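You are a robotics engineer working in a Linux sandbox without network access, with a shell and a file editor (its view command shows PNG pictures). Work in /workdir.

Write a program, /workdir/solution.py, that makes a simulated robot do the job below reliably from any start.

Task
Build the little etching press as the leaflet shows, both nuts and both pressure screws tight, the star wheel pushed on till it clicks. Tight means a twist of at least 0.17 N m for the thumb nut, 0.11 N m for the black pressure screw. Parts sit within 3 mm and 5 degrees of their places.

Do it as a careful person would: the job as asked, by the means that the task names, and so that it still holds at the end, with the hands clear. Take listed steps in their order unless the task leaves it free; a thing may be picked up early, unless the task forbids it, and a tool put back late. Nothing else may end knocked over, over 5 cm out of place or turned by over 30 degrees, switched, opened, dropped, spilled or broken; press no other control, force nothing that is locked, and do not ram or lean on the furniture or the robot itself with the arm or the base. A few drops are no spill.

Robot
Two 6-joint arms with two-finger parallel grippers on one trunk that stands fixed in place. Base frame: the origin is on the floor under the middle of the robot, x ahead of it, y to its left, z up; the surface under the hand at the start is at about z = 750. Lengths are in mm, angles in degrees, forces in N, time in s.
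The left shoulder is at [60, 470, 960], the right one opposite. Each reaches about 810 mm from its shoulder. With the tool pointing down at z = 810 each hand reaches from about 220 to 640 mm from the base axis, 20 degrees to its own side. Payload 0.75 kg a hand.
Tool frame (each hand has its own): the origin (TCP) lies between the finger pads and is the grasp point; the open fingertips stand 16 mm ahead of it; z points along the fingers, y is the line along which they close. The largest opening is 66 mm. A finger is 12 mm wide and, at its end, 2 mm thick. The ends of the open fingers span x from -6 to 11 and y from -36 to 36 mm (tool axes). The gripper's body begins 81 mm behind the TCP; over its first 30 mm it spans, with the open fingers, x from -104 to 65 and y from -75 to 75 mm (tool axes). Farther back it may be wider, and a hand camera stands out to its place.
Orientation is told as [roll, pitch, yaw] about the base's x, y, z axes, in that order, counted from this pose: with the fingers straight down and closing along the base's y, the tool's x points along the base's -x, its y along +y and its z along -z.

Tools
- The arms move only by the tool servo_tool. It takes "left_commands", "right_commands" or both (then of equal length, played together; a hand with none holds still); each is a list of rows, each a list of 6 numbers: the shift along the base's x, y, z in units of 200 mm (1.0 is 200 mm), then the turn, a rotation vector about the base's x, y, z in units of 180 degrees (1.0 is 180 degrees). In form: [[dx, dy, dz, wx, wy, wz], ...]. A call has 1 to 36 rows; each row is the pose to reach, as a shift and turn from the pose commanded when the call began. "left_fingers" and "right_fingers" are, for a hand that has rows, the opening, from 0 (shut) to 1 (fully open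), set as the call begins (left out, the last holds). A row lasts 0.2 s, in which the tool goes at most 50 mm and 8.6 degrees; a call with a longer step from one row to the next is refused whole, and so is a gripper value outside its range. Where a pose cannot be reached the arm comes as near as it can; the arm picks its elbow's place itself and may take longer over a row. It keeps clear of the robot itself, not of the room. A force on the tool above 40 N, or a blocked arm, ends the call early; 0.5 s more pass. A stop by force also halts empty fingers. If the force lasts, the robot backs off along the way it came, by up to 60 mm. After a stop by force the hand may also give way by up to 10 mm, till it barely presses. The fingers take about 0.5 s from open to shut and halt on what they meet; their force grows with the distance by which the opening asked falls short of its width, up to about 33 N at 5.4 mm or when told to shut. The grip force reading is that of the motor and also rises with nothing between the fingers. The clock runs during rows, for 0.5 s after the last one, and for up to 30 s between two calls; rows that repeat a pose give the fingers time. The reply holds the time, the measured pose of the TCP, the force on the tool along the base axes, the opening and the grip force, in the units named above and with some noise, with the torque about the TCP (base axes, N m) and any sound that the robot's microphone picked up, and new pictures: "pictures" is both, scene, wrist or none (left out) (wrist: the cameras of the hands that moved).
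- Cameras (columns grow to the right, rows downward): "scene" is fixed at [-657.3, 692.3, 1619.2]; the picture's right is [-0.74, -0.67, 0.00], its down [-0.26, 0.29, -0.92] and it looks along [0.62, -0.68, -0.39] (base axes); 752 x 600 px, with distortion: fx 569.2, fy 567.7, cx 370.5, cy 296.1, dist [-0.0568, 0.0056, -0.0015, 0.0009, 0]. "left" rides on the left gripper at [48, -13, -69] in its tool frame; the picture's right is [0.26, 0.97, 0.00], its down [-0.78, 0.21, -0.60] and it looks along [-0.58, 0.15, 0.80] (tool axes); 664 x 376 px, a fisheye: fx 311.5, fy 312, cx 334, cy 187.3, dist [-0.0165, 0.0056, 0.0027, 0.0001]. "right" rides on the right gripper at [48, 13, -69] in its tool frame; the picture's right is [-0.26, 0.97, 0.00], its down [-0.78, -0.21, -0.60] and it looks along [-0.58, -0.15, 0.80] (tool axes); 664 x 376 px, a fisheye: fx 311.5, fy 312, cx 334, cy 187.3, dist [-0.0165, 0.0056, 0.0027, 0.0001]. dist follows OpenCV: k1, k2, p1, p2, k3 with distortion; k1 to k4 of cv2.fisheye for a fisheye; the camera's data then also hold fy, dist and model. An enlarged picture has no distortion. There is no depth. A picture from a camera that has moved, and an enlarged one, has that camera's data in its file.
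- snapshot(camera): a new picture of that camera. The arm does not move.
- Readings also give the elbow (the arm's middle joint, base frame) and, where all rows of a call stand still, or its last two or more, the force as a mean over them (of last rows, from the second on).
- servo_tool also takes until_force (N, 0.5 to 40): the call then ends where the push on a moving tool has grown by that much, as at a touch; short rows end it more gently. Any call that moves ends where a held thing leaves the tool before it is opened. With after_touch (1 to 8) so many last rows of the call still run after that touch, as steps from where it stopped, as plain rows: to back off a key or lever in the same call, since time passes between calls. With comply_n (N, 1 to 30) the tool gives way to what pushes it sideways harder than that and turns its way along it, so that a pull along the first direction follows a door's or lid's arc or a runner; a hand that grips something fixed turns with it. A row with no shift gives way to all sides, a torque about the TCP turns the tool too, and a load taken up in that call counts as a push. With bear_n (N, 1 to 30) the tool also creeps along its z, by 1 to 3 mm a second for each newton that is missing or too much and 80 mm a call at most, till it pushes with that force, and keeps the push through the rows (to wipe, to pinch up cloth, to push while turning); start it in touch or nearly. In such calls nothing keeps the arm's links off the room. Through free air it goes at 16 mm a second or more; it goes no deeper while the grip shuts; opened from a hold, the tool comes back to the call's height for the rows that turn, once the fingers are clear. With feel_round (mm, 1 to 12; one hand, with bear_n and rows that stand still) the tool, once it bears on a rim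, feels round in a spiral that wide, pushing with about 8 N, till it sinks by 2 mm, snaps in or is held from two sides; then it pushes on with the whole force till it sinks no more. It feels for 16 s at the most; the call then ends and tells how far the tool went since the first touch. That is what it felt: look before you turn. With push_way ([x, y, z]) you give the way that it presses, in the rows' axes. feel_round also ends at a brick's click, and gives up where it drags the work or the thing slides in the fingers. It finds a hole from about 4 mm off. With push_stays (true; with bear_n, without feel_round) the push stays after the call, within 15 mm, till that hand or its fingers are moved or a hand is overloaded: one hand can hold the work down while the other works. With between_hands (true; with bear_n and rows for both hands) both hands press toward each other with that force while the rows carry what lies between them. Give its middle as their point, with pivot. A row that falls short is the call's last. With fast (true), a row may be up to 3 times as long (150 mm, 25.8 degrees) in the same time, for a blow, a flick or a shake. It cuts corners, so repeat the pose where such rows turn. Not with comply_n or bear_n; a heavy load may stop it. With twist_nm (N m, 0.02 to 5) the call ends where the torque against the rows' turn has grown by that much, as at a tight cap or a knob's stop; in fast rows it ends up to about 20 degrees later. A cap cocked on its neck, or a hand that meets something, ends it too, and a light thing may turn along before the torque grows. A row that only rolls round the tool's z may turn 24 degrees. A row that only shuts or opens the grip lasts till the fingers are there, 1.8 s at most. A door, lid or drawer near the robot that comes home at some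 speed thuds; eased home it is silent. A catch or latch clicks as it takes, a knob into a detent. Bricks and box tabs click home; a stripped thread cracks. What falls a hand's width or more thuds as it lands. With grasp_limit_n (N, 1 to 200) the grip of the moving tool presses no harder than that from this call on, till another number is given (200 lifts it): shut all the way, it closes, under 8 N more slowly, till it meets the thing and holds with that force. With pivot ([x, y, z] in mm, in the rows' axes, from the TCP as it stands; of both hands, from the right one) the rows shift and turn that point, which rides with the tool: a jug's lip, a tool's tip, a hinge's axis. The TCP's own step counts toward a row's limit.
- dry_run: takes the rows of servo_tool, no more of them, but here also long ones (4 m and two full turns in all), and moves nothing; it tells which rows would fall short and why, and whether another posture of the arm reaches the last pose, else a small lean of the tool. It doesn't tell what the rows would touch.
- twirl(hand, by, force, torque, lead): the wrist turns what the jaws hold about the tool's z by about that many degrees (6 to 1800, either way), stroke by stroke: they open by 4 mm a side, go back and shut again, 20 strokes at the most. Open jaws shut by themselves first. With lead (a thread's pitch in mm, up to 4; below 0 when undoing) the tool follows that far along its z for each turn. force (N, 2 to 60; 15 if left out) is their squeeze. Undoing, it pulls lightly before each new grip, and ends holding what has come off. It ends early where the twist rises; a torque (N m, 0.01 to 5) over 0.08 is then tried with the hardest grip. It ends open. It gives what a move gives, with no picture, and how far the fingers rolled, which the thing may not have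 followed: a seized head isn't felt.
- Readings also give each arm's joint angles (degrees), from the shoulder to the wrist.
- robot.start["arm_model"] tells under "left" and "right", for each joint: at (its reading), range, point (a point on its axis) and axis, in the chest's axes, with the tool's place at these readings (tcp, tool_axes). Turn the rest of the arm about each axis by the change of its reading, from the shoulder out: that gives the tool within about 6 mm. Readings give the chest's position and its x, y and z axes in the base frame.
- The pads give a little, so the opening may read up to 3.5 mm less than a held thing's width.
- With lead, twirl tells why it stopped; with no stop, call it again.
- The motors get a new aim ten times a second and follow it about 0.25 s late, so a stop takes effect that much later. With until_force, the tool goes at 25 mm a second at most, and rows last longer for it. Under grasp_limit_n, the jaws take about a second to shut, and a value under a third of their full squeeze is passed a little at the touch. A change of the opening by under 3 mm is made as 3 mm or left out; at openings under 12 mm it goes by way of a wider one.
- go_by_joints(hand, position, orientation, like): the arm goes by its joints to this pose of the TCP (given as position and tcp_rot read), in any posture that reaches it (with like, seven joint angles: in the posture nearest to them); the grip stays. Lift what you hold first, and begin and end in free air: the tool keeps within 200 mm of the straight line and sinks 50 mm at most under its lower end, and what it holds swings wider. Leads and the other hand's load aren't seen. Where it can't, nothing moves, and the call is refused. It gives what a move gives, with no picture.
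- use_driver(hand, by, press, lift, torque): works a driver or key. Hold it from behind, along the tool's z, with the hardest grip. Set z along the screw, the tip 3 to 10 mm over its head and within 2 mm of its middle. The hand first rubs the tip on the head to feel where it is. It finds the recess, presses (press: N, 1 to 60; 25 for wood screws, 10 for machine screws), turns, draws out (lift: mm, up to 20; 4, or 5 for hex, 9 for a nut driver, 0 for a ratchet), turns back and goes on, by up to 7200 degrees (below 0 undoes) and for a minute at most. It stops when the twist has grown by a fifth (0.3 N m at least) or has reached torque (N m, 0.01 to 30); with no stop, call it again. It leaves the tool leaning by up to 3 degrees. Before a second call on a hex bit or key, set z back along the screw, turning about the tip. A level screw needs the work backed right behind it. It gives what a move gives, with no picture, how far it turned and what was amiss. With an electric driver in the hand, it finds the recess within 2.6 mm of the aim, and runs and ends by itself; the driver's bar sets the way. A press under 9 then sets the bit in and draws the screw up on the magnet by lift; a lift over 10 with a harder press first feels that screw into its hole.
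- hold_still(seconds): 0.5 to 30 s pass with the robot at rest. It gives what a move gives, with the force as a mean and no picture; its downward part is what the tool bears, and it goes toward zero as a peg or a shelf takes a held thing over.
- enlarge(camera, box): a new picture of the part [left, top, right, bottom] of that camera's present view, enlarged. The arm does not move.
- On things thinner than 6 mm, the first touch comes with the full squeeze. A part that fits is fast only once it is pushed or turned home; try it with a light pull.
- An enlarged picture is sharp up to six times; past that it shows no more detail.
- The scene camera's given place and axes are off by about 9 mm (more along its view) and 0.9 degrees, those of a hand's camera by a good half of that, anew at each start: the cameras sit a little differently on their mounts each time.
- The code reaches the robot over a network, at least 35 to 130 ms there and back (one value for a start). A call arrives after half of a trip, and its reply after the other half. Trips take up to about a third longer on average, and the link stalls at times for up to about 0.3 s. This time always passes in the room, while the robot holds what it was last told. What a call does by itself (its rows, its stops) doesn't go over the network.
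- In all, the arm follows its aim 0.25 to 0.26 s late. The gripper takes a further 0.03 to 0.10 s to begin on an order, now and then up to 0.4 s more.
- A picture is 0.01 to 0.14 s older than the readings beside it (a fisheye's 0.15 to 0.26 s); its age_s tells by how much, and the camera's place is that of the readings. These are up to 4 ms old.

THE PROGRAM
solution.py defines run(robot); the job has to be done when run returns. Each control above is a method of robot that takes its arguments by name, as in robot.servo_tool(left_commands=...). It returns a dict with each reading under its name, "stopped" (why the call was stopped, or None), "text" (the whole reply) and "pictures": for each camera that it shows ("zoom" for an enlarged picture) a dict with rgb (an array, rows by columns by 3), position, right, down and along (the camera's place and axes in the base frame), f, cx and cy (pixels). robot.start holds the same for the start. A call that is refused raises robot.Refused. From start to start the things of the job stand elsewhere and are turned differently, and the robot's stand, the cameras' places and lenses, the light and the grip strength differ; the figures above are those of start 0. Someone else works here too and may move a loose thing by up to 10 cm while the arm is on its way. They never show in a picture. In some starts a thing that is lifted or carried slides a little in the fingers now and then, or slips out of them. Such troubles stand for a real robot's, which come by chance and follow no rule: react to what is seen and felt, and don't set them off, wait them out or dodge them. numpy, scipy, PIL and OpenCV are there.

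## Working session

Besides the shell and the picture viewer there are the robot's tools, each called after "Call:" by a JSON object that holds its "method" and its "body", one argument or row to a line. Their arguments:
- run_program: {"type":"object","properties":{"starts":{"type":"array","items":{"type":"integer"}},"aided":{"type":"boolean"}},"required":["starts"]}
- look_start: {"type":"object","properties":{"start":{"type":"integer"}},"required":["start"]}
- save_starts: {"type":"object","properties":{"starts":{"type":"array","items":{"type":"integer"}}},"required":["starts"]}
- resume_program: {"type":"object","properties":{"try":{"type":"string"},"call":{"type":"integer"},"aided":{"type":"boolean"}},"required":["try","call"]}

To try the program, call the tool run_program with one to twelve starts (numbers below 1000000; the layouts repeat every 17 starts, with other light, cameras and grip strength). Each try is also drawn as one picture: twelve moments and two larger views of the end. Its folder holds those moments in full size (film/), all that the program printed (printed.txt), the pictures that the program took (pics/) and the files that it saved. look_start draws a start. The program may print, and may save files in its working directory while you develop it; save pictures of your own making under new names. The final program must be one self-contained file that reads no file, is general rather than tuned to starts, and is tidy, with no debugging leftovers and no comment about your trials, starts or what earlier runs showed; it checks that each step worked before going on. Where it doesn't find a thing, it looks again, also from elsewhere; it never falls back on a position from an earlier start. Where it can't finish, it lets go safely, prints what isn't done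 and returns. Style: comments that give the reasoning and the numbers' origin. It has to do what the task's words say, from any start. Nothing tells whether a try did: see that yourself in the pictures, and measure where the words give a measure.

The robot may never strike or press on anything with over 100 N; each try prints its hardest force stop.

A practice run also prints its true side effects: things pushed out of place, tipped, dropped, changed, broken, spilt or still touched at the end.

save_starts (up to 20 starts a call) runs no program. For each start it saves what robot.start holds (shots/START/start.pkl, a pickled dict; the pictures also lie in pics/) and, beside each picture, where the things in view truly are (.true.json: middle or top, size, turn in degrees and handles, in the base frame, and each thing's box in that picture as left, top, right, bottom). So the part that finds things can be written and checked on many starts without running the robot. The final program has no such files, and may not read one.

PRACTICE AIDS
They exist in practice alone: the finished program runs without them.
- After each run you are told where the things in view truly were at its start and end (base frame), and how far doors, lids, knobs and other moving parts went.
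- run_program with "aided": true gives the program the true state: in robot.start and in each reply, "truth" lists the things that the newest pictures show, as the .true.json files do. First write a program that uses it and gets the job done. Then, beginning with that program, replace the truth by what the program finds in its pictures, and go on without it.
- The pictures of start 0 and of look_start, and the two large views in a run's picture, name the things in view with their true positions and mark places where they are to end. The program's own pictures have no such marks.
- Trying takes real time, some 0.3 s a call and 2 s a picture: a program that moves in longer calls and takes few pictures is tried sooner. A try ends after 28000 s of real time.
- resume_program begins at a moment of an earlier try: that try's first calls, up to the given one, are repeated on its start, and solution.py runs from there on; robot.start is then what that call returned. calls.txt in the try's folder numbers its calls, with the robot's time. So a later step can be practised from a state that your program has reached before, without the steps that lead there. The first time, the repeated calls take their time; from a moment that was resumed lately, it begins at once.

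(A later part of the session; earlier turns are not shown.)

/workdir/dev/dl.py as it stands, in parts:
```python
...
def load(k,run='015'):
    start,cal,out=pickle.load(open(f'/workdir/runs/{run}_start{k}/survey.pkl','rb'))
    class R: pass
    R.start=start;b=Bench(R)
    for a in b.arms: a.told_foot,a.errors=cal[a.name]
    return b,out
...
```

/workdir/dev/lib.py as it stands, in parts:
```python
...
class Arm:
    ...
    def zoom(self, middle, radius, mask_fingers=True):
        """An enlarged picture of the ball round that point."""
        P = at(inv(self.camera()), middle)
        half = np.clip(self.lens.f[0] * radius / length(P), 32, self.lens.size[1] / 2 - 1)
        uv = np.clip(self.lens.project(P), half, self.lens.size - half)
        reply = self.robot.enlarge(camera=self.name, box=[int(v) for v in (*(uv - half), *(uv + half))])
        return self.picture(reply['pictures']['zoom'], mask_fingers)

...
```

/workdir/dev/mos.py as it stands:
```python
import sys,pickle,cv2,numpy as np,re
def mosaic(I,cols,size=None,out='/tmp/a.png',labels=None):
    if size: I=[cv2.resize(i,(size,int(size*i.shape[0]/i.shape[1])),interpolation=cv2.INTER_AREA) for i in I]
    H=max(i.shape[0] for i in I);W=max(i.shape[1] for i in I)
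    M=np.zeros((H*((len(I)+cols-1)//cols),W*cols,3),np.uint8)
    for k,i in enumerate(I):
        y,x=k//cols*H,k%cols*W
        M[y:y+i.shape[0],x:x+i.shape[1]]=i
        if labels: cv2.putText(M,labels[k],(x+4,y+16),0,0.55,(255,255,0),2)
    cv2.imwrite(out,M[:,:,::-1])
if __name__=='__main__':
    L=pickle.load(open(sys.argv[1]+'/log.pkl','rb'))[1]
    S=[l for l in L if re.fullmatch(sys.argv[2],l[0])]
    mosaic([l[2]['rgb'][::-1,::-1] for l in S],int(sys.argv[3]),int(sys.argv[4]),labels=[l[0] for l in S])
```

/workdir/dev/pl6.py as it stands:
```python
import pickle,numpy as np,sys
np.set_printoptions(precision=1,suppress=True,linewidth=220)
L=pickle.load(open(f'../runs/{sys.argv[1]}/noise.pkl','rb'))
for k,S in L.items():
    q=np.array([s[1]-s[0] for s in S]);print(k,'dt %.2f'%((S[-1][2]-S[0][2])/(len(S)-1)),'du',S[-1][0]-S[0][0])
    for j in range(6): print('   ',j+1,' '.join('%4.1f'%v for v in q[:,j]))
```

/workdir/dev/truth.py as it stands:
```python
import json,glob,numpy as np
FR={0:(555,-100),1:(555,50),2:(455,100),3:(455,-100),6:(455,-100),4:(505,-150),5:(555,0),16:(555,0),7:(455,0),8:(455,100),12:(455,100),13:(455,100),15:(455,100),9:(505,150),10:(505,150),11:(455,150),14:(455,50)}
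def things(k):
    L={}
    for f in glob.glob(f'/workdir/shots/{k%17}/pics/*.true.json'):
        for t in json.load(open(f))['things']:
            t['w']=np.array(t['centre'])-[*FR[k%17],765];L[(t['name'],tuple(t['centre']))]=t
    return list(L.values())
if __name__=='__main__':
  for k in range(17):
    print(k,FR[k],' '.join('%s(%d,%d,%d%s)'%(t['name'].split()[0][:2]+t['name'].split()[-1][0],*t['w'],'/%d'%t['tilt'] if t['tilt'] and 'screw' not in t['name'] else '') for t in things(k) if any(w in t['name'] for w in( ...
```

```bash
cd /workdir/dev; python pl6.py 019_start3
```

```text
x-.2 dt 0.95 du [ 0.1 -2.1  3.9 -0.  -1.8  0.1]
    1  0.1  0.1  0.1  0.1  0.1  0.1  0.1  0.1  0.1  0.1  0.1  0.1  0.1  0.1  0.1  0.1  0.1  0.1  0.1  0.0
    2  0.7  0.8  0.9  1.0  1.1  1.2  1.4  1.6  1.7  1.8  1.9  1.9  2.1  2.0  2.0  2.1  2.2  2.3  2.2  2.2
    3  1.0  0.7  0.5  0.2  0.0 -0.2 -0.4  0.3  0.1 -0.1 -0.3 -0.5  0.2  0.7  0.6  0.4  0.2 -0.0  0.1 -0.1
    4 -0.0 -0.0 -0.0 -0.0 -0.0 -0.0 -0.0 -0.0 -0.0 -0.0 -0.0 -0.0 -0.0 -0.0 -0.0 -0.0 -0.0 -0.0 -0.0 -0.0
    5  0.2  0.3  0.4  0.5  0.6  0.7  0.8  0.2  0.3  0.4  0.5  0.6  0.2 -0.1  0.0  0.1  0.2  0.3  0.4  0.5
    6  0.3  0.3  0.3  0.2  0.1  0.1  0.1  0.1  0.1  0.1  0.1  0.1  0.1  0.1  0.1  0.1  0.1  0.1  0.1  0.1
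x-1 dt 0.95 du [ 0.4 -8.  14.6 -0.1 -6.6  0.4]
    1 -0.3 -0.4 -0.3 -0.3 -0.3 -0.2 -0.3 -0.3 -0.3 -0.2 -0.2 -0.2 -0.3 -0.2 -0.2 -0.2 -0.2 -0.3 -0.3 -0.3
    2  0.6  1.2  1.7  1.8  1.9  1.9  2.0  1.9  1.9  2.0  2.0  2.2  2.2  1.9  2.1  2.0  2.1  1.9  2.0  2.0
    3  1.1  0.7  0.9  0.9  0.7  0.7  0.5  0.8  0.9  0.4  0.4  0.1  0.1  0.6  0.2  0.5  0.4  0.6  0.4  0.3
    4 -0.1 -0.0 -0.0 -0.0 -0.0 -0.0 -0.0 -0.0 -0.1 -0.1 -0.1 -0.1 -0.1 -0.1 -0.1 -0.0 -0.0 -0.0 -0.0 -0.0
    5 -0.2 -0.2 -0.2 -0.3 -0.3 -0.3 -0.1 -0.3 -0.4 -0.1 -0.1  0.1  0.1 -0.1  0.1 -0.1 -0.1 -0.1 -0.0  0.0
    6 -0.6 -0.6 -0.6 -0.5 -0.6 -0.6 -0.6 -0.6 -0.5 -0.6 -0.6 -0.6 -0.6 -0.4 -0.5 -0.5 -0.5 -0.5 -0.5 -0.6
y.5 dt 0.95 du [ 1.   1.1 -2.1 -0.3  1.   0.9]
    1  0.2  0.1  0.1  0.0 -0.0 -0.1 -0.1 -0.2 -0.2 -0.3 -0.3 -0.3 -0.4 -0.3 -0.4 -0.3 -0.4 -0.4 -0.4 -0.3
    2  0.8  0.7  0.7  0.6  0.6  0.5  0.6  0.5  0.5  0.5  0.4  0.4  0.4  0.3  0.3  0.2  0.3  0.2  0.2  0.2
    3  0.8  0.9  0.9  1.0  1.1  1.4  1.2  1.2  1.3  1.4  1.4  1.5  1.6  1.7  1.8  1.9  1.7  1.7  1.9  2.0
    4 -0.0 -0.0  0.0  0.0  0.1  0.1  0.1  0.1  0.1  0.1  0.2  0.2  0.2  0.1  0.1  0.2  0.2  0.2  0.1  0.1
    5 -0.1 -0.1 -0.3 -0.3 -0.4 -0.4 -0.1 -0.1 -0.2 -0.2 -0.3 -0.3 -0.4 -0.4 -0.5 -0.5 -0.4 -0.5 -0.5 -0.6
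    6  0.1  0.1  0.0 -0.0 -0.1 -0.1 -0.2 -0.2 -0.3 -0.2 -0.3 -0.2 -0.3 -0.2 -0.2 -0.2 -0.2 -0.2 -0.3 -0.2
z+1 dt 0.96 du [  0.    7.  -17.3   0.   10.4   0. ]
    1  0.3  0.3  0.3  0.2  0.2  0.2  0.2  0.2  0.2  0.2  0.2  0.2  0.2  0.2  0.2  0.2  0.2  0.2  0.2  0.1
    2  1.5  1.3  1.1  0.8  0.6  0.4  0.1  0.2  0.2  0.2  0.5  0.1 -0.3  0.1 -0.2 -0.0 -1.8 -1.6 -1.4 -1.3
    3  1.5  2.1  2.1  2.4  2.2  2.2  2.1  1.9  1.9  2.0  1.3  2.2  3.1  2.2  2.6  2.5  6.2  5.5  5.5  5.5
    4 -0.2 -0.2 -0.2 -0.2 -0.2 -0.1 -0.1 -0.1 -0.1 -0.1 -0.1 -0.1 -0.1 -0.1 -0.1 -0.1 -0.1 -0.1 -0.1 -0.1
    5 -0.6 -0.6 -0.6 -0.8 -0.7 -0.6 -0.7 -0.5 -0.6 -0.8 -0.3 -0.9 -1.2 -0.6 -1.0 -0.9 -2.9 -2.5 -2.6 -2.7
    6  0.4  0.4  0.3  0.3  0.3  0.3  0.3  0.3  0.3  0.2  0.2  0.2  0.2  0.2  0.2  0.2  0.2  0.2  0.2  0.1
z+1b dt 0.95 du [  0.    7.  -17.3   0.   10.4   0. ]
    1  0.1  0.1  0.1  0.1  0.1  0.1  0.1  0.1  0.1  0.1  0.1  0.1  0.1  0.1  0.1  0.1  0.1  0.1  0.1  0.0
    2  2.1  1.9  1.7  1.4  1.2  1.0  0.9  0.9  0.7  0.6  0.9  1.0  1.0  0.8  1.0  0.1 -1.5 -0.5 -0.4 -0.2
    3  0.5  1.0  0.5  1.0  1.0  0.9  0.6  0.8  1.4  1.2  0.5  0.5  0.8  0.7  0.4  2.4  5.3  3.4  3.4  3.2
    4 -0.0 -0.0 -0.0 -0.0 -0.0 -0.0 -0.0 -0.0 -0.0 -0.0 -0.0 -0.0 -0.0 -0.0 -0.0 -0.0 -0.0 -0.0 -0.0 -0.0
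    5  0.1 -0.2  0.2 -0.0  0.1  0.2  0.2  0.1 -0.4 -0.1  0.3  0.3 -0.1  0.2  0.4 -0.7 -2.1 -1.1 -1.2 -1.1
    6 -0.3 -0.3 -0.3 -0.3 -0.3 -0.3 -0.3 -0.3 -0.3 -0.3 -0.3 -0.3 -0.3 -0.3 -0.3 -0.3 -0.3 -0.3 -0.3 -0.3
z+1f dt 0.95 du [  0.    7.  -17.3  -0.   10.4  -0. ]
    1 -0.3 -0.3 -0.3 -0.3 -0.3 -0.3 -0.2 -0.2 -0.2 -0.2 -0.2 -0.2 -0.2 -0.2 -0.2 -0.2 -0.2 -0.2 -0.2 -0.2
    2  1.5  1.3  1.1  0.9  0.7  0.5  0.4  0.3 -0.0  0.2 -0.2 -0.4 -0.8 -0.9 -1.3 -2.2 -3.0 -2.9 -1.2 -1.1
    3  1.2  1.4  1.4  1.4  1.7  2.2  1.4  1.7  2.4  2.0  2.8  3.2  4.0  4.3  4.8  6.9  8.4  8.3  4.9  4.9
    4  0.1  0.1  0.1  0.1  0.0 -0.1 -0.1 -0.1 -0.1 -0.1 -0.1 -0.1 -0.1 -0.1 -0.1 -0.1 -0.1 -0.1 -0.1 -0.1
    5  0.1  0.0 -0.0 -0.0 -0.2 -0.4 -0.2 -0.2 -0.9 -0.4 -0.9 -1.0 -1.5 -1.5 -1.8 -2.9 -3.6 -3.7 -2.0 -1.9
    6  0.5  0.5  0.5  0.4  0.4  0.4  0.4  0.4  0.4  0.4  0.4  0.4  0.3  0.3  0.3  0.3  0.3  0.3  0.3  0.3
roll.2 dt 0.95 du [-0.  -0.   0.   0.  -0.   3.8]
    1  0.2  0.2  0.2  0.2  0.2  0.2  0.2  0.2  0.2  0.2  0.2  0.2  0.2  0.2  0.2  0.1  0.1  0.1  0.1  0.1
    2  1.3  1.3  1.3  1.3  1.2  1.2  1.2  1.2  1.2  1.2  1.2  1.2  1.1  1.1  1.1  1.1  1.1  1.1  1.1  1.1
    3  1.9  2.2  2.2  2.2  2.2  2.2  2.2  1.8  1.8  1.7  1.7  1.7  1.7  1.7  1.7  1.7  1.7  1.0  0.9  0.9
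    4 -0.2 -0.0 -0.0 -0.0 -0.0 -0.0 -0.0 -0.0 -0.0 -0.0 -0.0 -0.0 -0.0 -0.0 -0.0 -0.0  0.1  0.1  0.1  0.1
    5 -0.8 -1.0 -1.0 -1.0 -0.9 -0.8 -0.8 -0.4 -0.4 -0.4 -0.6 -0.6 -0.6 -0.4 -0.4 -0.3 -0.4  0.2  0.2  0.2
    6 -0.1 -0.2 -0.4 -0.0 -0.1 -0.3 -0.5 -0.1 -0.3 -0.5 -0.1 -0.3 -0.5 -0.1 -0.3 -0.5 -0.5 -0.1 -0.3 -0.5
roll2 dt 0.96 du [ 0.  0.  0. -0.  0. 38.]
    1 -0.2 -0.2 -0.1 -0.1 -0.1 -0.1 -0.1 -0.1 -0.1 -0.1 -0.1 -0.1 -0.1 -0.1 -0.1 -0.1 -0.1 -0.1 -0.1 -0.1
    2  0.3  0.4  0.4  0.4  0.6  0.6  0.6  0.5  0.5  0.5  0.7  0.7  0.8  0.7  0.8  0.7  0.7  0.7  0.7  0.7
    3  2.4  2.2  2.3  2.1  2.0  2.1  1.9  2.4  2.2  1.3  1.2  1.1  1.0  1.7  2.2  1.3  2.2  1.1  2.2  2.3
    4 -0.3 -0.2 -0.3 -0.2 -0.2 -0.2 -0.2 -0.2 -0.2 -0.2 -0.2  0.0 -0.2 -0.1 -0.1 -0.1  0.0 -0.1 -0.1 -0.1
    5 -1.1 -1.0 -1.1 -0.9 -0.9 -1.1 -0.9 -1.2 -0.6 -0.3 -0.5 -0.3 -0.1 -0.8 -1.1 -0.3 -1.0 -0.2 -1.2 -0.9
    6 -0.1 -0.2 -0.1 -0.5 -0.2 -0.0 -0.1 -0.4 -0.2 -0.1 -0.3 -0.3 -0.2 -0.1 -0.1 -0.0 -0.4 -0.2 -0.1 -0.3
j1 dt 0.96 du [ 1.9 -0.   0.  -0.  -0.   0. ]
    1  0.0 -0.1 -0.2 -0.3 -0.4 -0.4 -0.2 -0.3 -0.3 -0.3 -0.2 -0.3 -0.3 -0.3 -0.3 -0.2 -0.2 -0.2 -0.2 -0.3
    2  0.7  0.7  0.7  0.7  0.6  0.7  0.7  0.7  0.6  0.6  0.6  0.6  0.7  0.6  0.6  0.6  0.6  0.6  0.6  0.6
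    3  2.2  2.2  2.2  2.2  2.2  2.2  2.4  2.5  2.3  2.2  1.5  1.4  1.7  1.9  2.0  2.0  2.0  2.4  2.7  2.6
    4 -0.0 -0.0 -0.1  0.1  0.1  0.1 -0.1 -0.1 -0.0 -0.0 -0.0  0.1  0.1  0.1  0.1  0.1 -0.1 -0.1 -0.1 -0.0
    5 -1.0 -1.0 -0.9 -0.9 -0.6 -0.6 -1.0 -1.0 -0.6 -0.5 -0.1 -0.3 -0.7 -0.7 -0.7 -0.7 -0.9 -1.2 -1.2 -1.2
    6  0.3  0.3  0.3  0.2  0.2  0.2  0.2  0.2  0.2  0.2  0.2  0.2  0.2  0.2  0.2  0.2  0.2  0.2  0.2  0.2
j4 dt 0.95 du [-0.   0.   0.   3.8  0.  -0. ]
    1  0.0  0.0  0.0  0.0  0.0  0.0  0.0  0.0  0.0  0.0  0.0  0.0  0.1  0.1  0.1  0.1  0.1  0.1  0.1  0.1
    2  0.5  0.6  0.6  0.6  0.6  0.6  0.6  0.5  0.7  0.7  0.8  0.8  0.8  0.8  0.7  0.7  0.7  0.7  0.7  0.7
    3  1.3  1.3  1.8  1.9  1.9  1.9  1.9  1.7  0.9  0.9  1.6  1.6  1.7  2.3  2.4  1.9  1.8  1.8  2.0  2.0
    4 -0.3  0.0 -0.1 -0.3  0.0 -0.2 -0.4 -0.1 -0.3 -0.5 -0.2 -0.4 -0.6 -0.1 -0.3 -0.5 -0.7  0.0 -0.2 -0.4
    5 -0.1 -0.6 -0.8 -0.8 -0.8 -0.8 -0.8 -0.6  0.1 -0.0 -0.8 -0.8 -0.9 -1.2 -1.2 -0.5 -0.5 -0.8 -1.1 -0.8
    6 -0.1 -0.1  0.0  0.0 -0.1  0.0  0.0  0.0  0.0  0.0  0.0  0.1  0.2  0.2  0.2  0.2  0.2  0.1  0.1  0.1
gbj dt 0.78 du [ 0.  0.  0. -0.  0. -2.]
    1 -0.1 -0.1 -0.1 -0.1 -0.1 -0.1 -0.1 -0.1 -0.1 -0.1 -0.1 -0.1 -0.1 -0.1 -0.1 -0.1 -0.1 -0.1 -0.1 -0.1
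    2  0.7  0.9  1.0  1.0  1.0  1.0  1.0  1.0  1.1  1.1  1.0  1.0  1.1  1.1  1.1  1.1  1.1  1.1  1.1  1.1
    3  1.0  0.5  1.0  1.0  1.1  0.7  0.7  0.2  0.4  0.5  0.7  0.9  0.4  0.7  0.9  0.4  0.7  0.5  0.5  0.6
    4 -0.1  0.0  0.0  0.0  0.0  0.0  0.0  0.0  0.1  0.0  0.0  0.0  0.0  0.0  0.1  0.0  0.0  0.0  0.1  0.1
    5  0.1  0.3 -0.4 -0.2 -0.1  0.4  0.2  0.6 -0.0 -0.1  0.4 -0.0 -0.0 -0.1 -0.1  0.5 -0.0  0.4  0.1  0.2
    6 -0.3  0.1 -0.4  0.3 -0.3  0.5 -0.5  0.3 -0.3  0.3 -0.4  0.4 -0.2  0.3 -0.3  0.4 -0.3  0.5 -0.5  0.2
```

```bash
cd /workdir/runs/016_start5; grep -n "SAVED\|^[0-9]*| take\|TROUBLE" notes.txt | cut -c1-150 | head -70; sed -n 440,500p notes.txt | cut -c1-220
```

```text
109:60| SAVED 181
130:60| take left short bearing block lean 48.06 t 160.5
152:61| TROUBLE the short bearing block does not go in
163:61| SAVED 1 218
165:62| take left short bearing block lean 44.71 t 280.7
192:63| SAVED 2 245
194:64| take left lower roller lean 14.77 t 326.6
220:64| SAVED 3 271
223:65| take left guide roller lean 0.12 t 367.4
249:66| take right guide roller lean 37.5 t 227.7
274:67| SAVED 4 324
276:67| take left guide roller lean 7.23 t 413.3
302:67| SAVED 5 352
304:67| take left bed lean 31.34 t 496.5
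365:69| SAVED 6 415
367:69| take left felt lean 37.64 t 586.3
392:69| TROUBLE the felt does not go in
407:70| TROUBLE the felt does not go in
425:70| SAVED 7 475
427:70| take right long-shafted roller lean 16.65 t 458.8
451:71| SAVED 8 502
454:71| take right tall bearing block lean 34.06 t 725.2
474:74| TROUBLE the tall bearing block does not go in
484:76| TROUBLE the tall bearing block does not go in
497:79| TROUBLE the tall bearing block does not go in
510:81| TROUBLE the tall bearing block does not go in
523:84| TROUBLE the tall bearing block does not go in
536:86| TROUBLE the tall bearing block does not go in
549:89| TROUBLE the tall bearing block does not go in
562:91| TROUBLE the tall bearing block does not go in
572:94| TROUBLE the tall bearing block does not go in
585:96| TROUBLE the tall bearing block does not go in
597:99| TROUBLE the tall bearing block does not go in
610:102| TROUBLE the tall bearing block does not go in
623:105| TROUBLE the tall bearing block does not go in
635:108| TROUBLE the tall bearing block does not go in
70|      pic 55
70|     in 45.0 [ 0.6  -0.75 -2.07] [-0.05 -0.06 -0.15] [1.3 1.4 0. ]
70|     in 42.0 [ 0.3  -1.27 -1.08] [-0.13  0.06 -0.17] [ 1.7  2.  -1.4]
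70|     in 40.0 [ 1.1  -0.27  1.43] [ 0.04 -0.07 -0.04] [-10.9  -9.5  -3.5]
70|     in 39.0 [ 0.1  -0.2  -3.09] [-0.15 -0.04 -0.17] [10.3  7.8 -3.8]
70|     in 29.0 [-0.    1.15  1.8 ] [ 0.03 -0.08  0.16] [-0.2  0.7 -1.7]
70|     in 7.0 [ 0.38 -1.56  0.65] [-0.02 -0.1   0.16] [ 0.2  0.7 -1.5]
70|     in 0.3 [ 0.17 -1.06  0.26] [ 0.16  0.27 -0.22] [-2.4 -1.  -1.6]
71|   locate long-shafted roller [0.73, 0.72] 0.62 250 moved [ 0.65 -0.6   0.54  0.18  0.12 -0.  ] at [-9.96 -0.18 70.17] TRUE [-10  -1  70] yaw -90.0 tilt 90
71|      pic 56
71|   seated True (np.float64(1.0064537402642417), np.float64(0.21364288858709082))
71| SAVED 8 502
71| plan tall bearing block [ -85.94 -155.34    9.08] take [6.74 0.  ] finish [7.54 7.55] direct [15.94 11.64] best [15.94 11.64]
71| plan tall bearing block [-190.03 -443.68   -5.18] take [inf 1.5] finish [7.54 7.55] direct [ inf 11.3] best [ inf 11.3]
71| take right tall bearing block lean 34.06 t 725.2
71|   locate tall bearing block [0.76, 0.76] 0.6 381 moved [ 0.02 -0.06 -0.19  0.06  0.37  0.26] at [-190.21 -443.58   -5.29] TRUE [-190 -444   -6] yaw 39.0 tilt 90
71|      pic 57
71|   near 20 [-1.06  1.11 -0.6  -0.18 -0.48  0.14]
71|   locate tall bearing block [0.72, 0.73] 0.56 359 moved [ 0.37  0.21 -0.06 -0.02 -0.15 -0.04] at [-190.09 -443.39   -5.63] TRUE [-190 -444   -6] yaw 39.0 tilt 90
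71|      pic 58
71|   near 7 [ 0.   -0.85  0.24 -0.09 -0.14 -0.05]
71|   at [-0.32  0.11  1.   -0.08 -0.14 -0.06]
71|   shut 26.7 28.0 33.3 [-0.26  0.1   1.16 -0.12 -0.15 -0.14]
71|   inspect tall bearing block 2 0.87 264 slid [ 1.21  0.68 -2.35 -0.16 -0.15 -0.45] w 26.7 at [-191.31 -442.19   24.29] TRUE [-191 -442   21] yaw 39.0 tilt 90
71|      pic 59
73| put [inf, 16.3] False [-149.5  -189.26    4.4 ] lean 34.01
73|   inspect tall bearing block 2 0.88 275 slid [-0.08 -0.05  0.09 -0.15 -0.02  0.02] w 26.7 at [-154.33 -175.18   32.95] TRUE [-154 -175   29] yaw -150.0 tilt 90
73|      pic 60
73|     in 21.0 [-0.95  0.03 -2.02] [0.38 0.06 0.33] [0.5 0.8 2.5]
73|     in 18.0 [ 0.22 -0.06  0.35] [-0.26  0.02 -0.05] [-3.7 -5.   1.6]
73|     in 16.0 [ 0.23 -0.09  0.44] [-0.06 -0.15 -0.08] [0.6 0.1 2. ]
73|     in 5.0 [-0.03 -0.38 -0.93] [-0.   -0.19 -0.02] [0.7 0.5 1.3]
73|     in 0.3 [0.5  0.15 3.68] [ 0.03 -0.26  0.04] [-2.4 -1.7  9.9]
73|     in -1.7 [0.94 0.92 5.58] [ 0.19 -0.36  0.15] [-4.5 -3.8 11.9]
74| TROUBLE the tall bearing block does not go in
76| put [inf, 16.3] False [  55.26 -240.5     4.4 ] lean 34.03
76|   inspect tall bearing block 2 0.87 275 slid [-0.01  0.04  0.01  0.03 -0.01  0.01] w 26.7 at [  46.83 -232.02   30.84] TRUE [  47 -232   28] yaw -120.0 tilt 90
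76|      pic 61
76|     in 21.0 [-1.32 -1.48 -1.97] [ 0.22 -0.1  -0.11] [1.  0.9 2.3]
76|     in 18.0 [-0.68  0.34  1.47] [ 0.03  0.35 -0.3 ] [-6.2 -4.7  1.1]
76|     in 16.0 [-0.23  0.21 -0.38] [-0.06  0.08  0.26] [0.3 0.5 1.7]
76|     in 5.0 [-0.01  1.57  0.44] [0.29 0.   0.3 ] [-5.3 -4.3  2.1]
76|     in 0.3 [1.46 2.23 3.43] [ 0.29 -0.45  0.37] [-7.6 -4.8  4.2]
76|     in -1.7 [1.95 1.31 5.46] [ 0.08 -0.75 -0.43] [-6.6 -3.9  5.2]
76| TROUBLE the tall bearing block does not go in
78| put [inf, 16.3] False [-149.5  -334.74    4.4 ] lean 34.03
78|   inspect tall bearing block 2 0.87 275 slid [ 0.02 -0.11 -0.11 -0.22 -0.05  0.03] w 26.7 at [-158.64 -346.94   28.37] TRUE [-158 -347   25] yaw -31.0 tilt 89
78|      pic 62
78|     in 21.0 [1.15 1.66 1.28] [ 0.36 -0.27  0.53] [-3.7  0.6  1.5]
79|     in 18.0 [-0.89 -1.49 -1.6 ] [-0.44  0.17  0.08] [ 1.9 -0.1  2.5]
79|     in 16.0 [-0.8   1.04 -0.61] [0.38 0.05 0.14] [0.5 0.5 1.8]
79|     in 15.0 [ 1.6  -1.26 -0.31] [-0.26 -0.03 -0.46] [-3.7 -0.7  1.4]
79|     in 14.5 [-1.5   1.48  0.37] [ 0.26  0.22 -0.01] [ 1.  -0.3  1.2]
79|     in 14.0 [ 2.43 -0.76  0.08] [-0.32 -0.27  0.27] [-1.7  0.4  1. ]
79|     in 5.0 [-3.16 -1.07 -1.43] [-0.25  0.08  0.12] [-0.8  1.   3. ]
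79|     in 0.3 [2.04 1.77 3.45] [ 0.52 -0.49  0.08] [-4.2 -0.8  7.1]
79|     in -1.7 [2.57 2.07 5.46] [ 0.48 -0.84 -0.34] [-0.4 -1.7 13.7]
79| TROUBLE the tall bearing block does not go in
81| put [inf, 16.3] False [-100.   -21.     4.4] lean 34.09
81|   inspect tall bearing block 2 0.85 276 slid [ 0.03  0.01 -0.11 -0.05 -0.03 -0.06] w 26.7 at [-101.24  -32.31   31.39] TRUE [-101  -33   28] yaw 0.0 tilt 90
81|      pic 63
```

```bash
cd /workdir/dev; cat > km.py <<'E'
import sys,glob,cv2
from mos import mosaic
d=sys.argv[1];F=[glob.glob(f'/workdir/runs/{d}/k{int(n):03d}_*')[0] for n in sys.argv[2:]]
mosaic([cv2.resize(i,(int(460*i.shape[1]/i.shape[0]),460)) if i.shape[1]<=470 else cv2.resize(i,(460,int(460*i.shape[0]/i.shape[1]))) for i in [cv2.imread(f)[::-1,::-1,::-1] for f in F]],min(len(F),3),labels=[f.split('/')[-1] for f in F])
E
python km.py 016_start5 58 59 60; grep "inspect\|locate" ../runs/016_start5/notes.txt | head -62 | cut -c1-210
```

```text
60|   locate short bearing block [0.71, 0.81] 0.69 416 moved [ 1.07 -1.05  0.29 -0.04  0.12  0.17] at [-210.98  142.86    1.59] TRUE [-212  143    1] yaw -9.0 tilt 0
60|   locate short bearing block [0.76, 0.76] 0.65 365 moved [ 0.06 -0.04 -0.03  0.02 -0.08 -0.02] at [-210.93  142.91    1.55] TRUE [-212  143    1] yaw -9.0 tilt 0
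61|   inspect short bearing block 2 0.87 222 slid [-0.24  1.16  0.36 -0.15  0.22  0.39] w 26.7 at [-211.83  141.81   28.08] TRUE [-213  141   28] yaw -10.0 tilt 0
61|   inspect short bearing block 2 0.87 223 slid [-0.    0.09  0.21  0.06 -0.02  0.02] w 26.7 at [ 38.49   1.88 126.94] TRUE [ 38   2 126] yaw 91.0 tilt 3
61|   inspect short bearing block 2 0.86 224 slid [-0.   -0.03 -0.01 -0.09 -0.03  0.03] w 26.7 at [ 38.72  -0.76 123.97] TRUE [ 39  -1 123] yaw 90.0 tilt 3
61|   locate short bearing block [0.79, 0.79] 0.0 16 moved [ 0.02 -0.   -0.03 -0.01  0.28 -0.01] at [38.95  0.   17.82] TRUE [39  0 17] yaw 90.0 tilt 0
62|   locate short bearing block [0.37, 0.77] 0.64 514 moved [ 0.78 -0.98 -0.02 -0.62 -0.16  0.01] at [-183.25  340.11    0.8 ] TRUE [-184  341    1] yaw -78.0 tilt 0
62|   locate short bearing block [0.82, 0.82] 0.7 456 moved [-0.54  0.23  0.14 -0.08 -0.06 -0.06] at [-183.84  340.23    0.94] TRUE [-184  341    1] yaw -78.0 tilt 0
63|   inspect short bearing block 92 0.8 203 slid [-0.13  2.02 -0.32 -0.85  0.19  1.21] w 17.4 at [-182.86  339.91   29.37] TRUE [-183  340   30] yaw -78.0 tilt 1
63|   inspect short bearing block 2 0.84 170 slid [ 0.    0.06  0.03  0.11  0.06 -0.21] w 17.4 at [-42.49  -0.48 125.51] TRUE [-43  -1 125] yaw -90.0 tilt 1
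63|   locate short bearing block [0.84, 0.84] 0.79 248 moved [ 0.43  0.34  0.24 -0.36 -0.31 -0.03] at [-38.6    0.38  18.09] TRUE [-39   0  17] yaw -90.0 tilt 0
64|   locate lower roller [0.57, 0.72] 0.58 362 moved [-0.26 -0.41  0.78 -0.07 -0.16 -0.  ] at [-69.84 199.25  17.05] TRUE [-70 200  17] yaw -90.0 tilt 90
64|   locate lower roller [0.7, 0.7] 0.52 320 moved [0.08 0.38 0.12 0.12 0.07 0.  ] at [-69.71 199.63  16.97] TRUE [-70 200  17] yaw -90.0 tilt 90
64|   inspect lower roller 2 0.72 296 slid [ 0.59  0.97  0.37  0.05 -0.05 -0.13] w 29.4 at [-72.59 202.39  35.43] TRUE [-73 202  35] yaw -90.0 tilt 88
64|   inspect lower roller 2 0.75 297 slid [-0.   -0.02  0.02 -0.01 -0.07  0.11] w 29.4 at [ -1.75   2.52 129.06] TRUE [ -2   2 128] yaw -90.0 tilt 90
64|   locate lower roller [0.56, 0.6] 0.31 184 moved [ 0.62 -0.11  1.21  0.24 -1.45 -0.  ] at [ 1.21 -0.41 27.52] TRUE [ 2  0 27] yaw -90.0 tilt 90
65|   locate guide roller [0.83, 0.83] 0.65 203 moved [-0.28  0.69 -0.49 -0.07  0.18 -0.  ] at [-75.59 289.69   9.98] TRUE [-75 290  10] yaw -90.0 tilt 90
65|   locate guide roller [0.82, 0.82] 0.77 225 moved [-0.08  0.01  0.26 -0.04 -0.07 -0.  ] at [-75.33 289.69  10.06] TRUE [-75 290  10] yaw -90.0 tilt 90
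65|   inspect guide roller 2 0.7 122 slid [ 0.4   0.05  0.02  0.    0.02 -0.14] w 14.6 at [-77.07 291.37  34.87] TRUE [-77 291  35] yaw -90.0 tilt 90
65|   inspect guide roller 2 0.62 123 slid [-0.05  0.    0.28 -0.   -0.17 -0.07] w 14.6 at [-116.51  110.64   30.14] TRUE [-117  111   30] yaw -30.0 tilt 90
66|   locate guide roller [0.32, 0.36] 0.2 210 moved [-1.18 -0.03  0.64  1.51  0.18 -0.  ] at [-115.65  110.54    4.18] TRUE [-119  113    4] yaw -30.0 tilt 90
66|   locate guide roller [0.14, 0.86] 0.73 216 moved [-1.25  3.61  1.   -0.36 -0.17  0.  ] at [-118.63  112.67    4.25] TRUE [-119  113    4] yaw -30.0 tilt 90
66|   locate guide roller [0.87, 0.87] 0.69 207 moved [ 0.3   0.31  0.07  0.06 -0.02  0.  ] at [-118.87  112.88    3.95] TRUE [-119  113    4] yaw -30.0 tilt 90
66|   inspect guide roller 2 0.83 149 slid [ 0.21  0.21 -0.18  0.01  0.11  0.02] w 14.6 at [-119.96  110.89   21.02] TRUE [-120  111   21] yaw -29.0 tilt 89
67|   inspect guide roller 2 0.76 150 slid [ 0.08  0.13 -0.27 -0.07 -0.04 -0.09] w 14.6 at [ -0.22 -70.84  64.46] TRUE [  0 -71  64] yaw -90.0 tilt 90
67|   locate guide roller [0.92, 0.92] 0.83 173 moved [ 0.06 -0.19  0.3   0.15 -0.04 -0.  ] at [  0.3  -72.17  34.89] TRUE [  1 -72  34] yaw -90.0 tilt 90
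67|   locate guide roller [0.85, 0.85] 0.69 206 moved [-0.    0.11 -0.35 -0.18 -0.05 -0.  ] at [-75.48 354.6    9.69] TRUE [-75 355  10] yaw -90.0 tilt 90
67|   locate guide roller [0.83, 0.83] 0.71 204 moved [ 0.18  0.05  0.05 -0.03 -0.11 -0.  ] at [-75.44 354.65   9.51] TRUE [-75 355  10] yaw -90.0 tilt 90
67|   inspect guide roller 2 0.67 133 slid [ 0.97 -0.1   0.08  0.   -0.02  0.  ] w 14.6 at [-77.45 354.36  35.49] TRUE [-77 354  36] yaw -90.0 tilt 90
67|   inspect guide roller 2 0.79 133 slid [ 0.08 -0.2  -0.48  0.   -0.16  0.02] w 14.6 at [-0.34 71.39 65.27] TRUE [ 0 71 64] yaw -90.0 tilt 90
67|   locate guide roller [0.69, 0.89] 0.81 171 moved [-0.32  0.5  -1.   -0.15  0.1  -0.  ] at [-1.   72.57 35.18] TRUE [-1 72 34] yaw -90.0 tilt 90
68|   locate bed [0.89, 0.89] 0.86 546 moved [ 0.04 -0.33  0.23 -1.12  0.88  0.12] at [ 54.67 280.53   7.67] TRUE [ 55 280   8] yaw -90.0 tilt 0
68|   locate bed [0.84, 0.84] 0.79 484 moved [-0.01 -0.3   0.36  0.1  -0.15  0.08] at [ 54.69 280.84   8.03] TRUE [ 55 280   8] yaw -90.0 tilt 0
68|   inspect bed 2 0.76 360 slid [-0.58 -0.42  1.08 -0.95 -0.06 -0.43] w 57.5 at [ 51.14 281.62  25.31] TRUE [ 52 280  27] yaw -90.0 tilt 1
68|   inspect bed 2 0.75 347 slid [ 0.1  -0.61 -0.34 -1.01  0.38 -0.85] w 57.5 at [ -1.86  58.01 144.11] TRUE [ -2  56 144] yaw -90.0 tilt 1
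68|   locate bed [0.85, 0.85] 0.76 547 moved [ 0.64 -0.16 -0.32  0.95 -0.1  -0.14] at [-0.64 58.23 46.68] TRUE [-1 57 46] yaw -90.0 tilt 0
68|   locate bed [0.76, 0.76] 0.73 309 moved [ 0.12  0.95  0.45 -0.48  0.   -0.06] at [-0.76 57.25 47.15] TRUE [-1 57 46] yaw -90.0 tilt 0
68|   locate bed [0.71, 0.71] 0.4 332 moved [-0.39  0.38  0.07  0.02 -0.84  0.11] at [-0.31 56.87 47.23] TRUE [-1 57 46] yaw -90.0 tilt 0
68|   inspect bed 2 0.76 286 slid [ 1.04 -2.59  0.93 -0.74  0.04  0.93] w 57.5 at [ 0.82 56.2  46.78] TRUE [ 1 56 46] yaw -91.0 tilt 0
68|   locate bed [0.86, 0.85] 0.77 341 moved [-0.49 -1.08  0.77  0.92 -0.35  0.38] at [ 1.18  2.19 47.5 ] TRUE [ 1  2 46] yaw -90.0 tilt 0
69|   locate bed [0.86, 0.86] 0.82 362 moved [-0.03 -0.15 -0.06 -0.9   0.43 -0.4 ] at [ 1.18  2.27 47.44] TRUE [ 1  2 46] yaw -90.0 tilt 0
69|   locate bed [0.78, 0.78] 0.51 374 moved [ 0.09  0.04 -0.38 -0.28 -0.2  -0.02] at [ 1.11  2.22 47.06] TRUE [ 1  2 46] yaw -90.0 tilt 0
69|   inspect bed 2 0.77 328 slid [ 1.87 -1.87  0.93  0.4   0.3   1.24] w 57.5 at [ 2.08  0.59 47.53] TRUE [ 2  1 46] yaw -91.0 tilt 0
69|   locate bed [0.81, 0.81] 0.63 364 moved [-0.3  -0.22 -1.24 -0.1  -0.01  0.14] at [-1.23  0.96 46.85] TRUE [-1  2 46] yaw -90.0 tilt 0
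69|   locate felt [0.71, 0.83] 0.74 385 moved [ 0.35 -1.61  0.15 -0.06 -0.54  0.05] at [-169.71   -1.1     7.51] TRUE [-170    0    7] yaw -90.0 tilt 0
69|   locate felt [0.86, 0.86] 0.79 351 moved [ 0.41  0.3   0.2  -0.2   0.15  0.06] at [-169.3    -0.8     7.72] TRUE [-170    0    7] yaw -90.0 tilt 0
69|   inspect felt 2 0.88 296 slid [ 0.65  0.8   0.6  -0.46 -0.28  0.4 ] w 53.5 at [-174.54   -0.76   31.59] TRUE [-175    0   31] yaw -91.0 tilt 0
69|   inspect felt 2 0.79 294 slid [ 0.11 -0.    0.25 -0.16  0.31 -0.37] w 53.5 at [  1.25   1.94 144.77] TRUE [  1   2 144] yaw -89.0 tilt 0
69|   inspect felt 2 0.81 294 slid [-0.1  -0.07  0.1  -0.2  -0.05 -0.05] w 53.5 at [ -1.48   0.26 143.06] TRUE [ -2   0 142] yaw -91.0 tilt 1
70|   inspect felt 2 0.79 295 slid [-0.08 -0.05  0.11 -0.18  0.04 -0.19] w 53.5 at [ -0.63   0.4  139.67] TRUE [ -1   1 139] yaw -90.0 tilt 1
70|   locate felt [0.78, 0.78] 0.63 332 moved [ 0.45  1.42  3.08 -0.2   1.07  0.29] at [ 0.5   1.42 56.58] TRUE [-1  1 53] yaw -90.0 tilt 0
70|   locate long-shafted roller [0.51, 0.75] 0.6 398 moved [-4.08  0.37 -1.21  0.29  1.51 -0.  ] at [ -70.84 -199.84   16.99] TRUE [ -71 -200   17] yaw -90.0 tilt 90
70|   locate long-shafted roller [0.79, 0.79] 0.66 330 moved [ 0.23  0.16 -0.09  0.01 -0.09  0.01] at [ -70.93 -199.68   16.74] TRUE [ -71 -200   17] yaw -90.0 tilt 90
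70|   inspect long-shafted roller 2 0.84 285 slid [ 0.83  1.42 -0.08  0.01 -0.04  0.06] w 29.5 at [ -74.18 -203.13   34.77] TRUE [ -74 -203   35] yaw -90.0 tilt 89
70|   inspect long-shafted roller 2 0.81 285 slid [-0.   -0.02  0.06  0.01 -0.1   0.08] w 29.5 at [-14.28   2.45 128.45] TRUE [-14   2 128] yaw -90.0 tilt 90
71|   locate long-shafted roller [0.73, 0.72] 0.62 250 moved [ 0.65 -0.6   0.54  0.18  0.12 -0.  ] at [-9.96 -0.18 70.17] TRUE [-10  -1  70] yaw -90.0 tilt 90
71|   locate tall bearing block [0.76, 0.76] 0.6 381 moved [ 0.02 -0.06 -0.19  0.06  0.37  0.26] at [-190.21 -443.58   -5.29] TRUE [-190 -444   -6] yaw 39.0 tilt 90
71|   locate tall bearing block [0.72, 0.73] 0.56 359 moved [ 0.37  0.21 -0.06 -0.02 -0.15 -0.04] at [-190.09 -443.39   -5.63] TRUE [-190 -444   -6] yaw 39.0 tilt 90
71|   inspect tall bearing block 2 0.87 264 slid [ 1.21  0.68 -2.35 -0.16 -0.15 -0.45] w 26.7 at [-191.31 -442.19   24.29] TRUE [-191 -442   21] yaw 39.0 tilt 90
73|   inspect tall bearing block 2 0.88 275 slid [-0.08 -0.05  0.09 -0.15 -0.02  0.02] w 26.7 at [-154.33 -175.18   32.95] TRUE [-154 -175   29] yaw -150.0 tilt 90
76|   inspect tall bearing block 2 0.87 275 slid [-0.01  0.04  0.01  0.03 -0.01  0.01] w 26.7 at [  46.83 -232.02   30.84] TRUE [  47 -232   28] yaw -120.0 tilt 90
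78|   inspect tall bearing block 2 0.87 275 slid [ 0.02 -0.11 -0.11 -0.22 -0.05  0.03] w 26.7 at [-158.64 -346.94   28.37] TRUE [-158 -347   25] yaw -31.0 tilt 89
```

View /tmp/a.png

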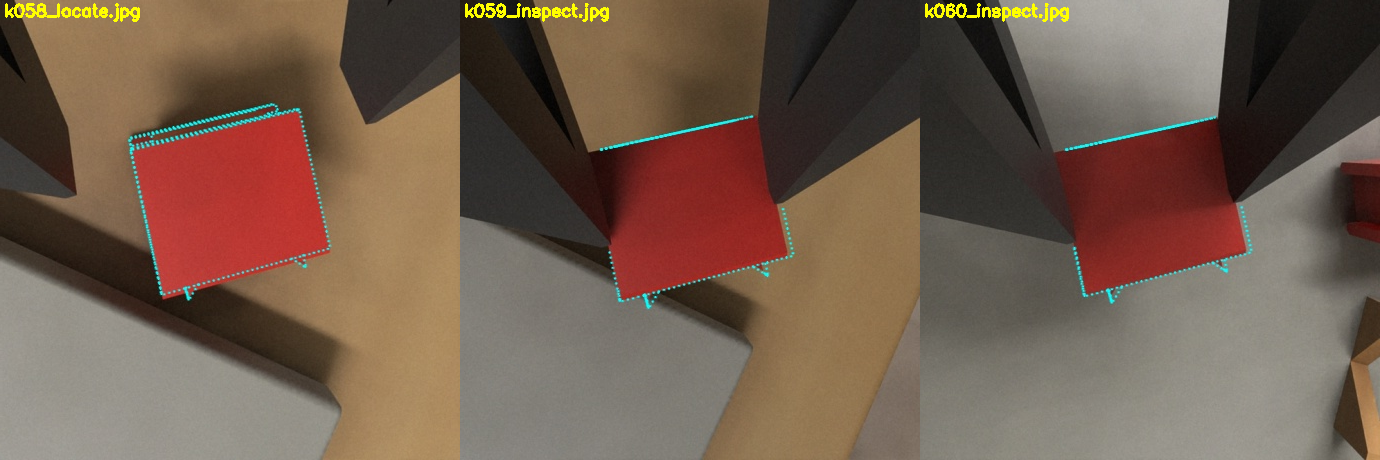

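```bash
cd /workdir/dev; python - <<'E'
from truth import *
for k in (0,5):
  for t in things(k):
    print(k,t['name'],t['w'],t.get('size'),t.get('yaw'),t.get('tilt'),[x for x in t if x not in('name','w','size','yaw','tilt','centre','box')])
E
ls ../runs/016_start5/pics | wc -l; ls ../runs/016_start5/pics | tail -5; cat dl.py; python - <<'E'
import pickle
for r in ('006_start3','008_start3'):
    L=pickle.load(open(f'/workdir/runs/{r}/log.pkl','rb'))[1];print(r,[l[0] for l in L])
E
```

```text
0 short bearing block [-106.  149.    1.] [28.0, 19.0, 12.0] -59.0 0 ['foot_top_z']
0 tall bearing block [-203.  103.    8.] [28.0, 19.0, 26.0] 55.0 0 ['foot_top_z']
0 guide roller [-75. 290.  10.] [16.0, 16.0, 90.0] -90.0 90 ['foot_top_z']
0 short bearing block [-177.  346.    1.] [28.0, 19.0, 12.0] 168.0 0 ['foot_top_z']
0 tall bearing block [-118. -432.   -2.] [28.0, 19.0, 26.0] 170.0 0 ['foot_top_z']
0 guide roller [-75. 355.  10.] [16.0, 16.0, 90.0] -90.0 90 ['foot_top_z']
0 lower roller [-70. 200.  17.] [30.0, 30.0, 92.0] -90.0 90 ['foot_top_z']
0 long-shafted roller [ -71. -200.   17.] [30.0, 30.0, 113.0] -90.0 90 ['foot_top_z']
0 little press bed [ 55. 280.   8.] [200.0, 58.0, 8.0] -90.0 0 ['foot_top_z']
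0 felt pad [-170.    0.    7.] [110.0, 54.0, 5.0] -90.0 0 ['foot_top_z']
0 crosshead [ -55. -295.    8.] [58.0, 96.0, 8.0] -90.0 0 ['foot_top_z']
0 thumb nut [-192. -320.    2.] [25.0, 25.0, 14.0] 47.0 0 ['foot_top_z']
0 thumb nut [-190. -219.    2.] [25.0, 25.0, 14.0] 104.0 0 ['foot_top_z']
0 black pressure screw [-138. -315.    9.] [28.0, 28.0, 49.0] 58.0 90 ['foot_top_z']
0 black pressure screw [  39. -408.    9.] [28.0, 28.0, 49.0] 44.0 90 ['foot_top_z']
0 little star wheel [  57. -245.   13.] [99.0, 99.0, 36.0] -90.0 0 ['foot_top_z']
5 short bearing block [-212.  143.    1.] [28.0, 19.0, 12.0] -9.0 0 ['foot_top_z']
5 tall bearing block [-190. -444.   -6.] [28.0, 19.0, 26.0] 39.0 90 ['foot_top_z']
5 guide roller [-75. 290.  10.] [16.0, 16.0, 90.0] -90.0 90 ['foot_top_z']
5 short bearing block [-184.  341.    1.] [28.0, 19.0, 12.0] -78.0 0 ['foot_top_z']
5 tall bearing block [ -86. -155.    8.] [28.0, 19.0, 26.0] 23.0 0 ['foot_top_z']
5 guide roller [-75. 355.  10.] [16.0, 16.0, 90.0] -90.0 90 ['foot_top_z']
5 lower roller [-70. 200.  17.] [30.0, 30.0, 92.0] -90.0 90 ['foot_top_z']
5 long-shafted roller [ -71. -200.   17.] [30.0, 30.0, 113.0] -90.0 90 ['foot_top_z']
5 little press bed [ 55. 280.   8.] [200.0, 58.0, 8.0] -90.0 0 ['foot_top_z']
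5 felt pad [-170.    0.    7.] [110.0, 54.0, 5.0] -90.0 0 ['foot_top_z']
5 crosshead [ -55. -295.    8.] [58.0, 96.0, 8.0] -90.0 0 ['foot_top_z']
5 thumb nut [ -97. -397.    2.] [25.0, 25.0, 14.0] 167.0 0 ['foot_top_z']
5 thumb nut [-114. -110.    2.] [25.0, 25.0, 14.0] 156.0 0 ['foot_top_z']
5 black pressure screw [  70. -423.    9.] [28.0, 28.0, 49.0] -124.0 90 ['foot_top_z']
5 black pressure screw [  20. -150.    9.] [28.0, 28.0, 49.0] -91.0 90 ['foot_top_z']
5 little star wheel [  77. -332.   13.] [99.0, 99.0, 36.0] -178.0 0 ['foot_top_z']
360
721_zoom.png
737_zoom.json
737_zoom.png
751_zoom.json
751_zoom.png
import pickle,json,glob,sys,os,time
sys.path.insert(0,'/workdir/dev')
from lib import *
from mos import mosaic
np.set_printoptions(precision=2,suppress=True,linewidth=200)
def data(f):
    d=json.load(open(f[:-4]+'.json'));d['rgb']=cv2.imread(f)[:,:,::-1].copy();return d
def overlay(p,items,k=1,img=None):
    I=cv2.resize(p.rgb if img is None else img,None,fx=k,fy=k,interpolation=cv2.INTER_CUBIC)
    for n,(shape,T) in enumerate(items):
        _,uv,_=seen_edges(shape,T,p)
        for u in uv: cv2.circle(I,tuple(np.round(((u+.5)*k-.5)*8).astype(int)),5,[(0,255,255),(255,0,255),(255,255,0),(0,255,0)][n%4],-1,cv2.LINE_AA,3)
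    if p.fingers is not None:
        c,_=cv2.findContours(cv2.resize(p.fingers.astype(np.uint8),None,fx=k,fy=k,interpolation=cv2.INTER_NEAREST),0,1);cv2.drawContours(I,c,-1,(0,128,255),1)
    return I
def unpic(v):
    p=Picture.__new__(Picture);p.__dict__.update(v);p.kept={}
    if p.rgb.ndim<3:
        p.rgb=cv2.imdecode(p.rgb,1);p.fingers=np.unpackbits(p.fingers)[:p.size.prod()].reshape(p.size[::-1])>0
    return p
def load(k,run='015'):
    start,cal,out=pickle.load(open(f'/workdir/runs/{run}_start{k}/survey.pkl','rb'))
    class R: pass
    R.start=start;b=Bench(R)
    for a in b.arms: a.told_foot,a.errors=cal[a.name]
    return b,out
NAMES={'short bearing block':SHORT,'tall bearing block':TALL,'guide roller':GUIDE,'lower roller':LOWER,'long-shafted roller':UPPER,'little press bed':BED,'felt pad':FELT,'crosshead':CROSSHEAD,'thumb nut':NUT,'black pressure screw':SCREW,'little star wheel':STAR}
006_start3 ['F0', 'F0z', 'F2', 'F2z', 'F3', 'F3z', 'F4', 'F4z', 'F5', 'F5z', 'F6', 'F6z', 'F7', 'F7z', 'F8', 'F8z']
008_start3 ['short0', 'short0z', 'short1', 'short1z', 'short2', 'short2z', 'short3', 'short3z', 'guide0', 'guide0z', 'guide1', 'guide1z', 'guide2', 'guide2z', 'guide3', 'guide3z', 'lower0', 'lower0z', 'lower1', 'lower1z', 'lower2', 'lower2z', 'lower3', 'lower3z', 'bed0', 'bed0z', 'bed1', 'bed1z', 'bed2', 'bed2z', 'tall0', 'tall0z', 'tall2', 'tall2z', 'tall3', 'tall3z', 'screw0', 'screw0z', 'screw1', 'screw1z', 'screw2', 'screw2z', 'screw3', 'screw3z', 'cross0', 'cross0z', 'cross1', 'cross1z', 'cross2', 'cross2z', 'cross3', 'cross3z', 'long0', 'long0z', 'long1', 'long1z', 'long2', 'long2z', 'long3', 'long3z', 'star0', 'star0z', 'star1', 'star1z', 'star2', 'star2z', 'nut0', 'nut0z', 'nut2', 'nut2z', 'nut3', 'nut3z', 'G0', 'G0z', 'G0z0', 'G0z1', 'G0z2', 'G0z3', 'G0z4',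 'G1', 'G1z', 'G1z0', 'G1z1', 'G1z2', 'G1z3', 'G1z4', 'G2', 'G2z', 'G2z0', 'G2z1', 'G2z2', 'G2z3', 'G2z4', 'G3', 'G3z', 'G3z0', 'G3z1', 'G3z2', 'G3z3', 'G3z4']
```

```bash
cd /workdir/dev; python - <<'E'
import pickle,cv2,numpy as np,glob
from mos import mosaic
L=pickle.load(open(f'/workdir/runs/008_start3/log.pkl','rb'))[1]
I=[l[2]['rgb'][::-1,::-1] for l in L if l[0] in('tall0z','tall2z','tall3z')]
F=sorted(glob.glob('/workdir/runs/016_start5/pics/*zoom.png'));n=[int(f.split('/')[-1][:3]) for f in F]
print([k for k in n if k>500][:6])
I+=[cv2.imread(f)[::-1,::-1,::-1] for f,k in zip(F,n) if k>502][:3]
I=[np.clip((i/255.)**.6*255,0,255).astype(np.uint8) for i in I]
mosaic(I,3,500)
E
```

```text
[531, 557, 559, 564, 568, 580]
```

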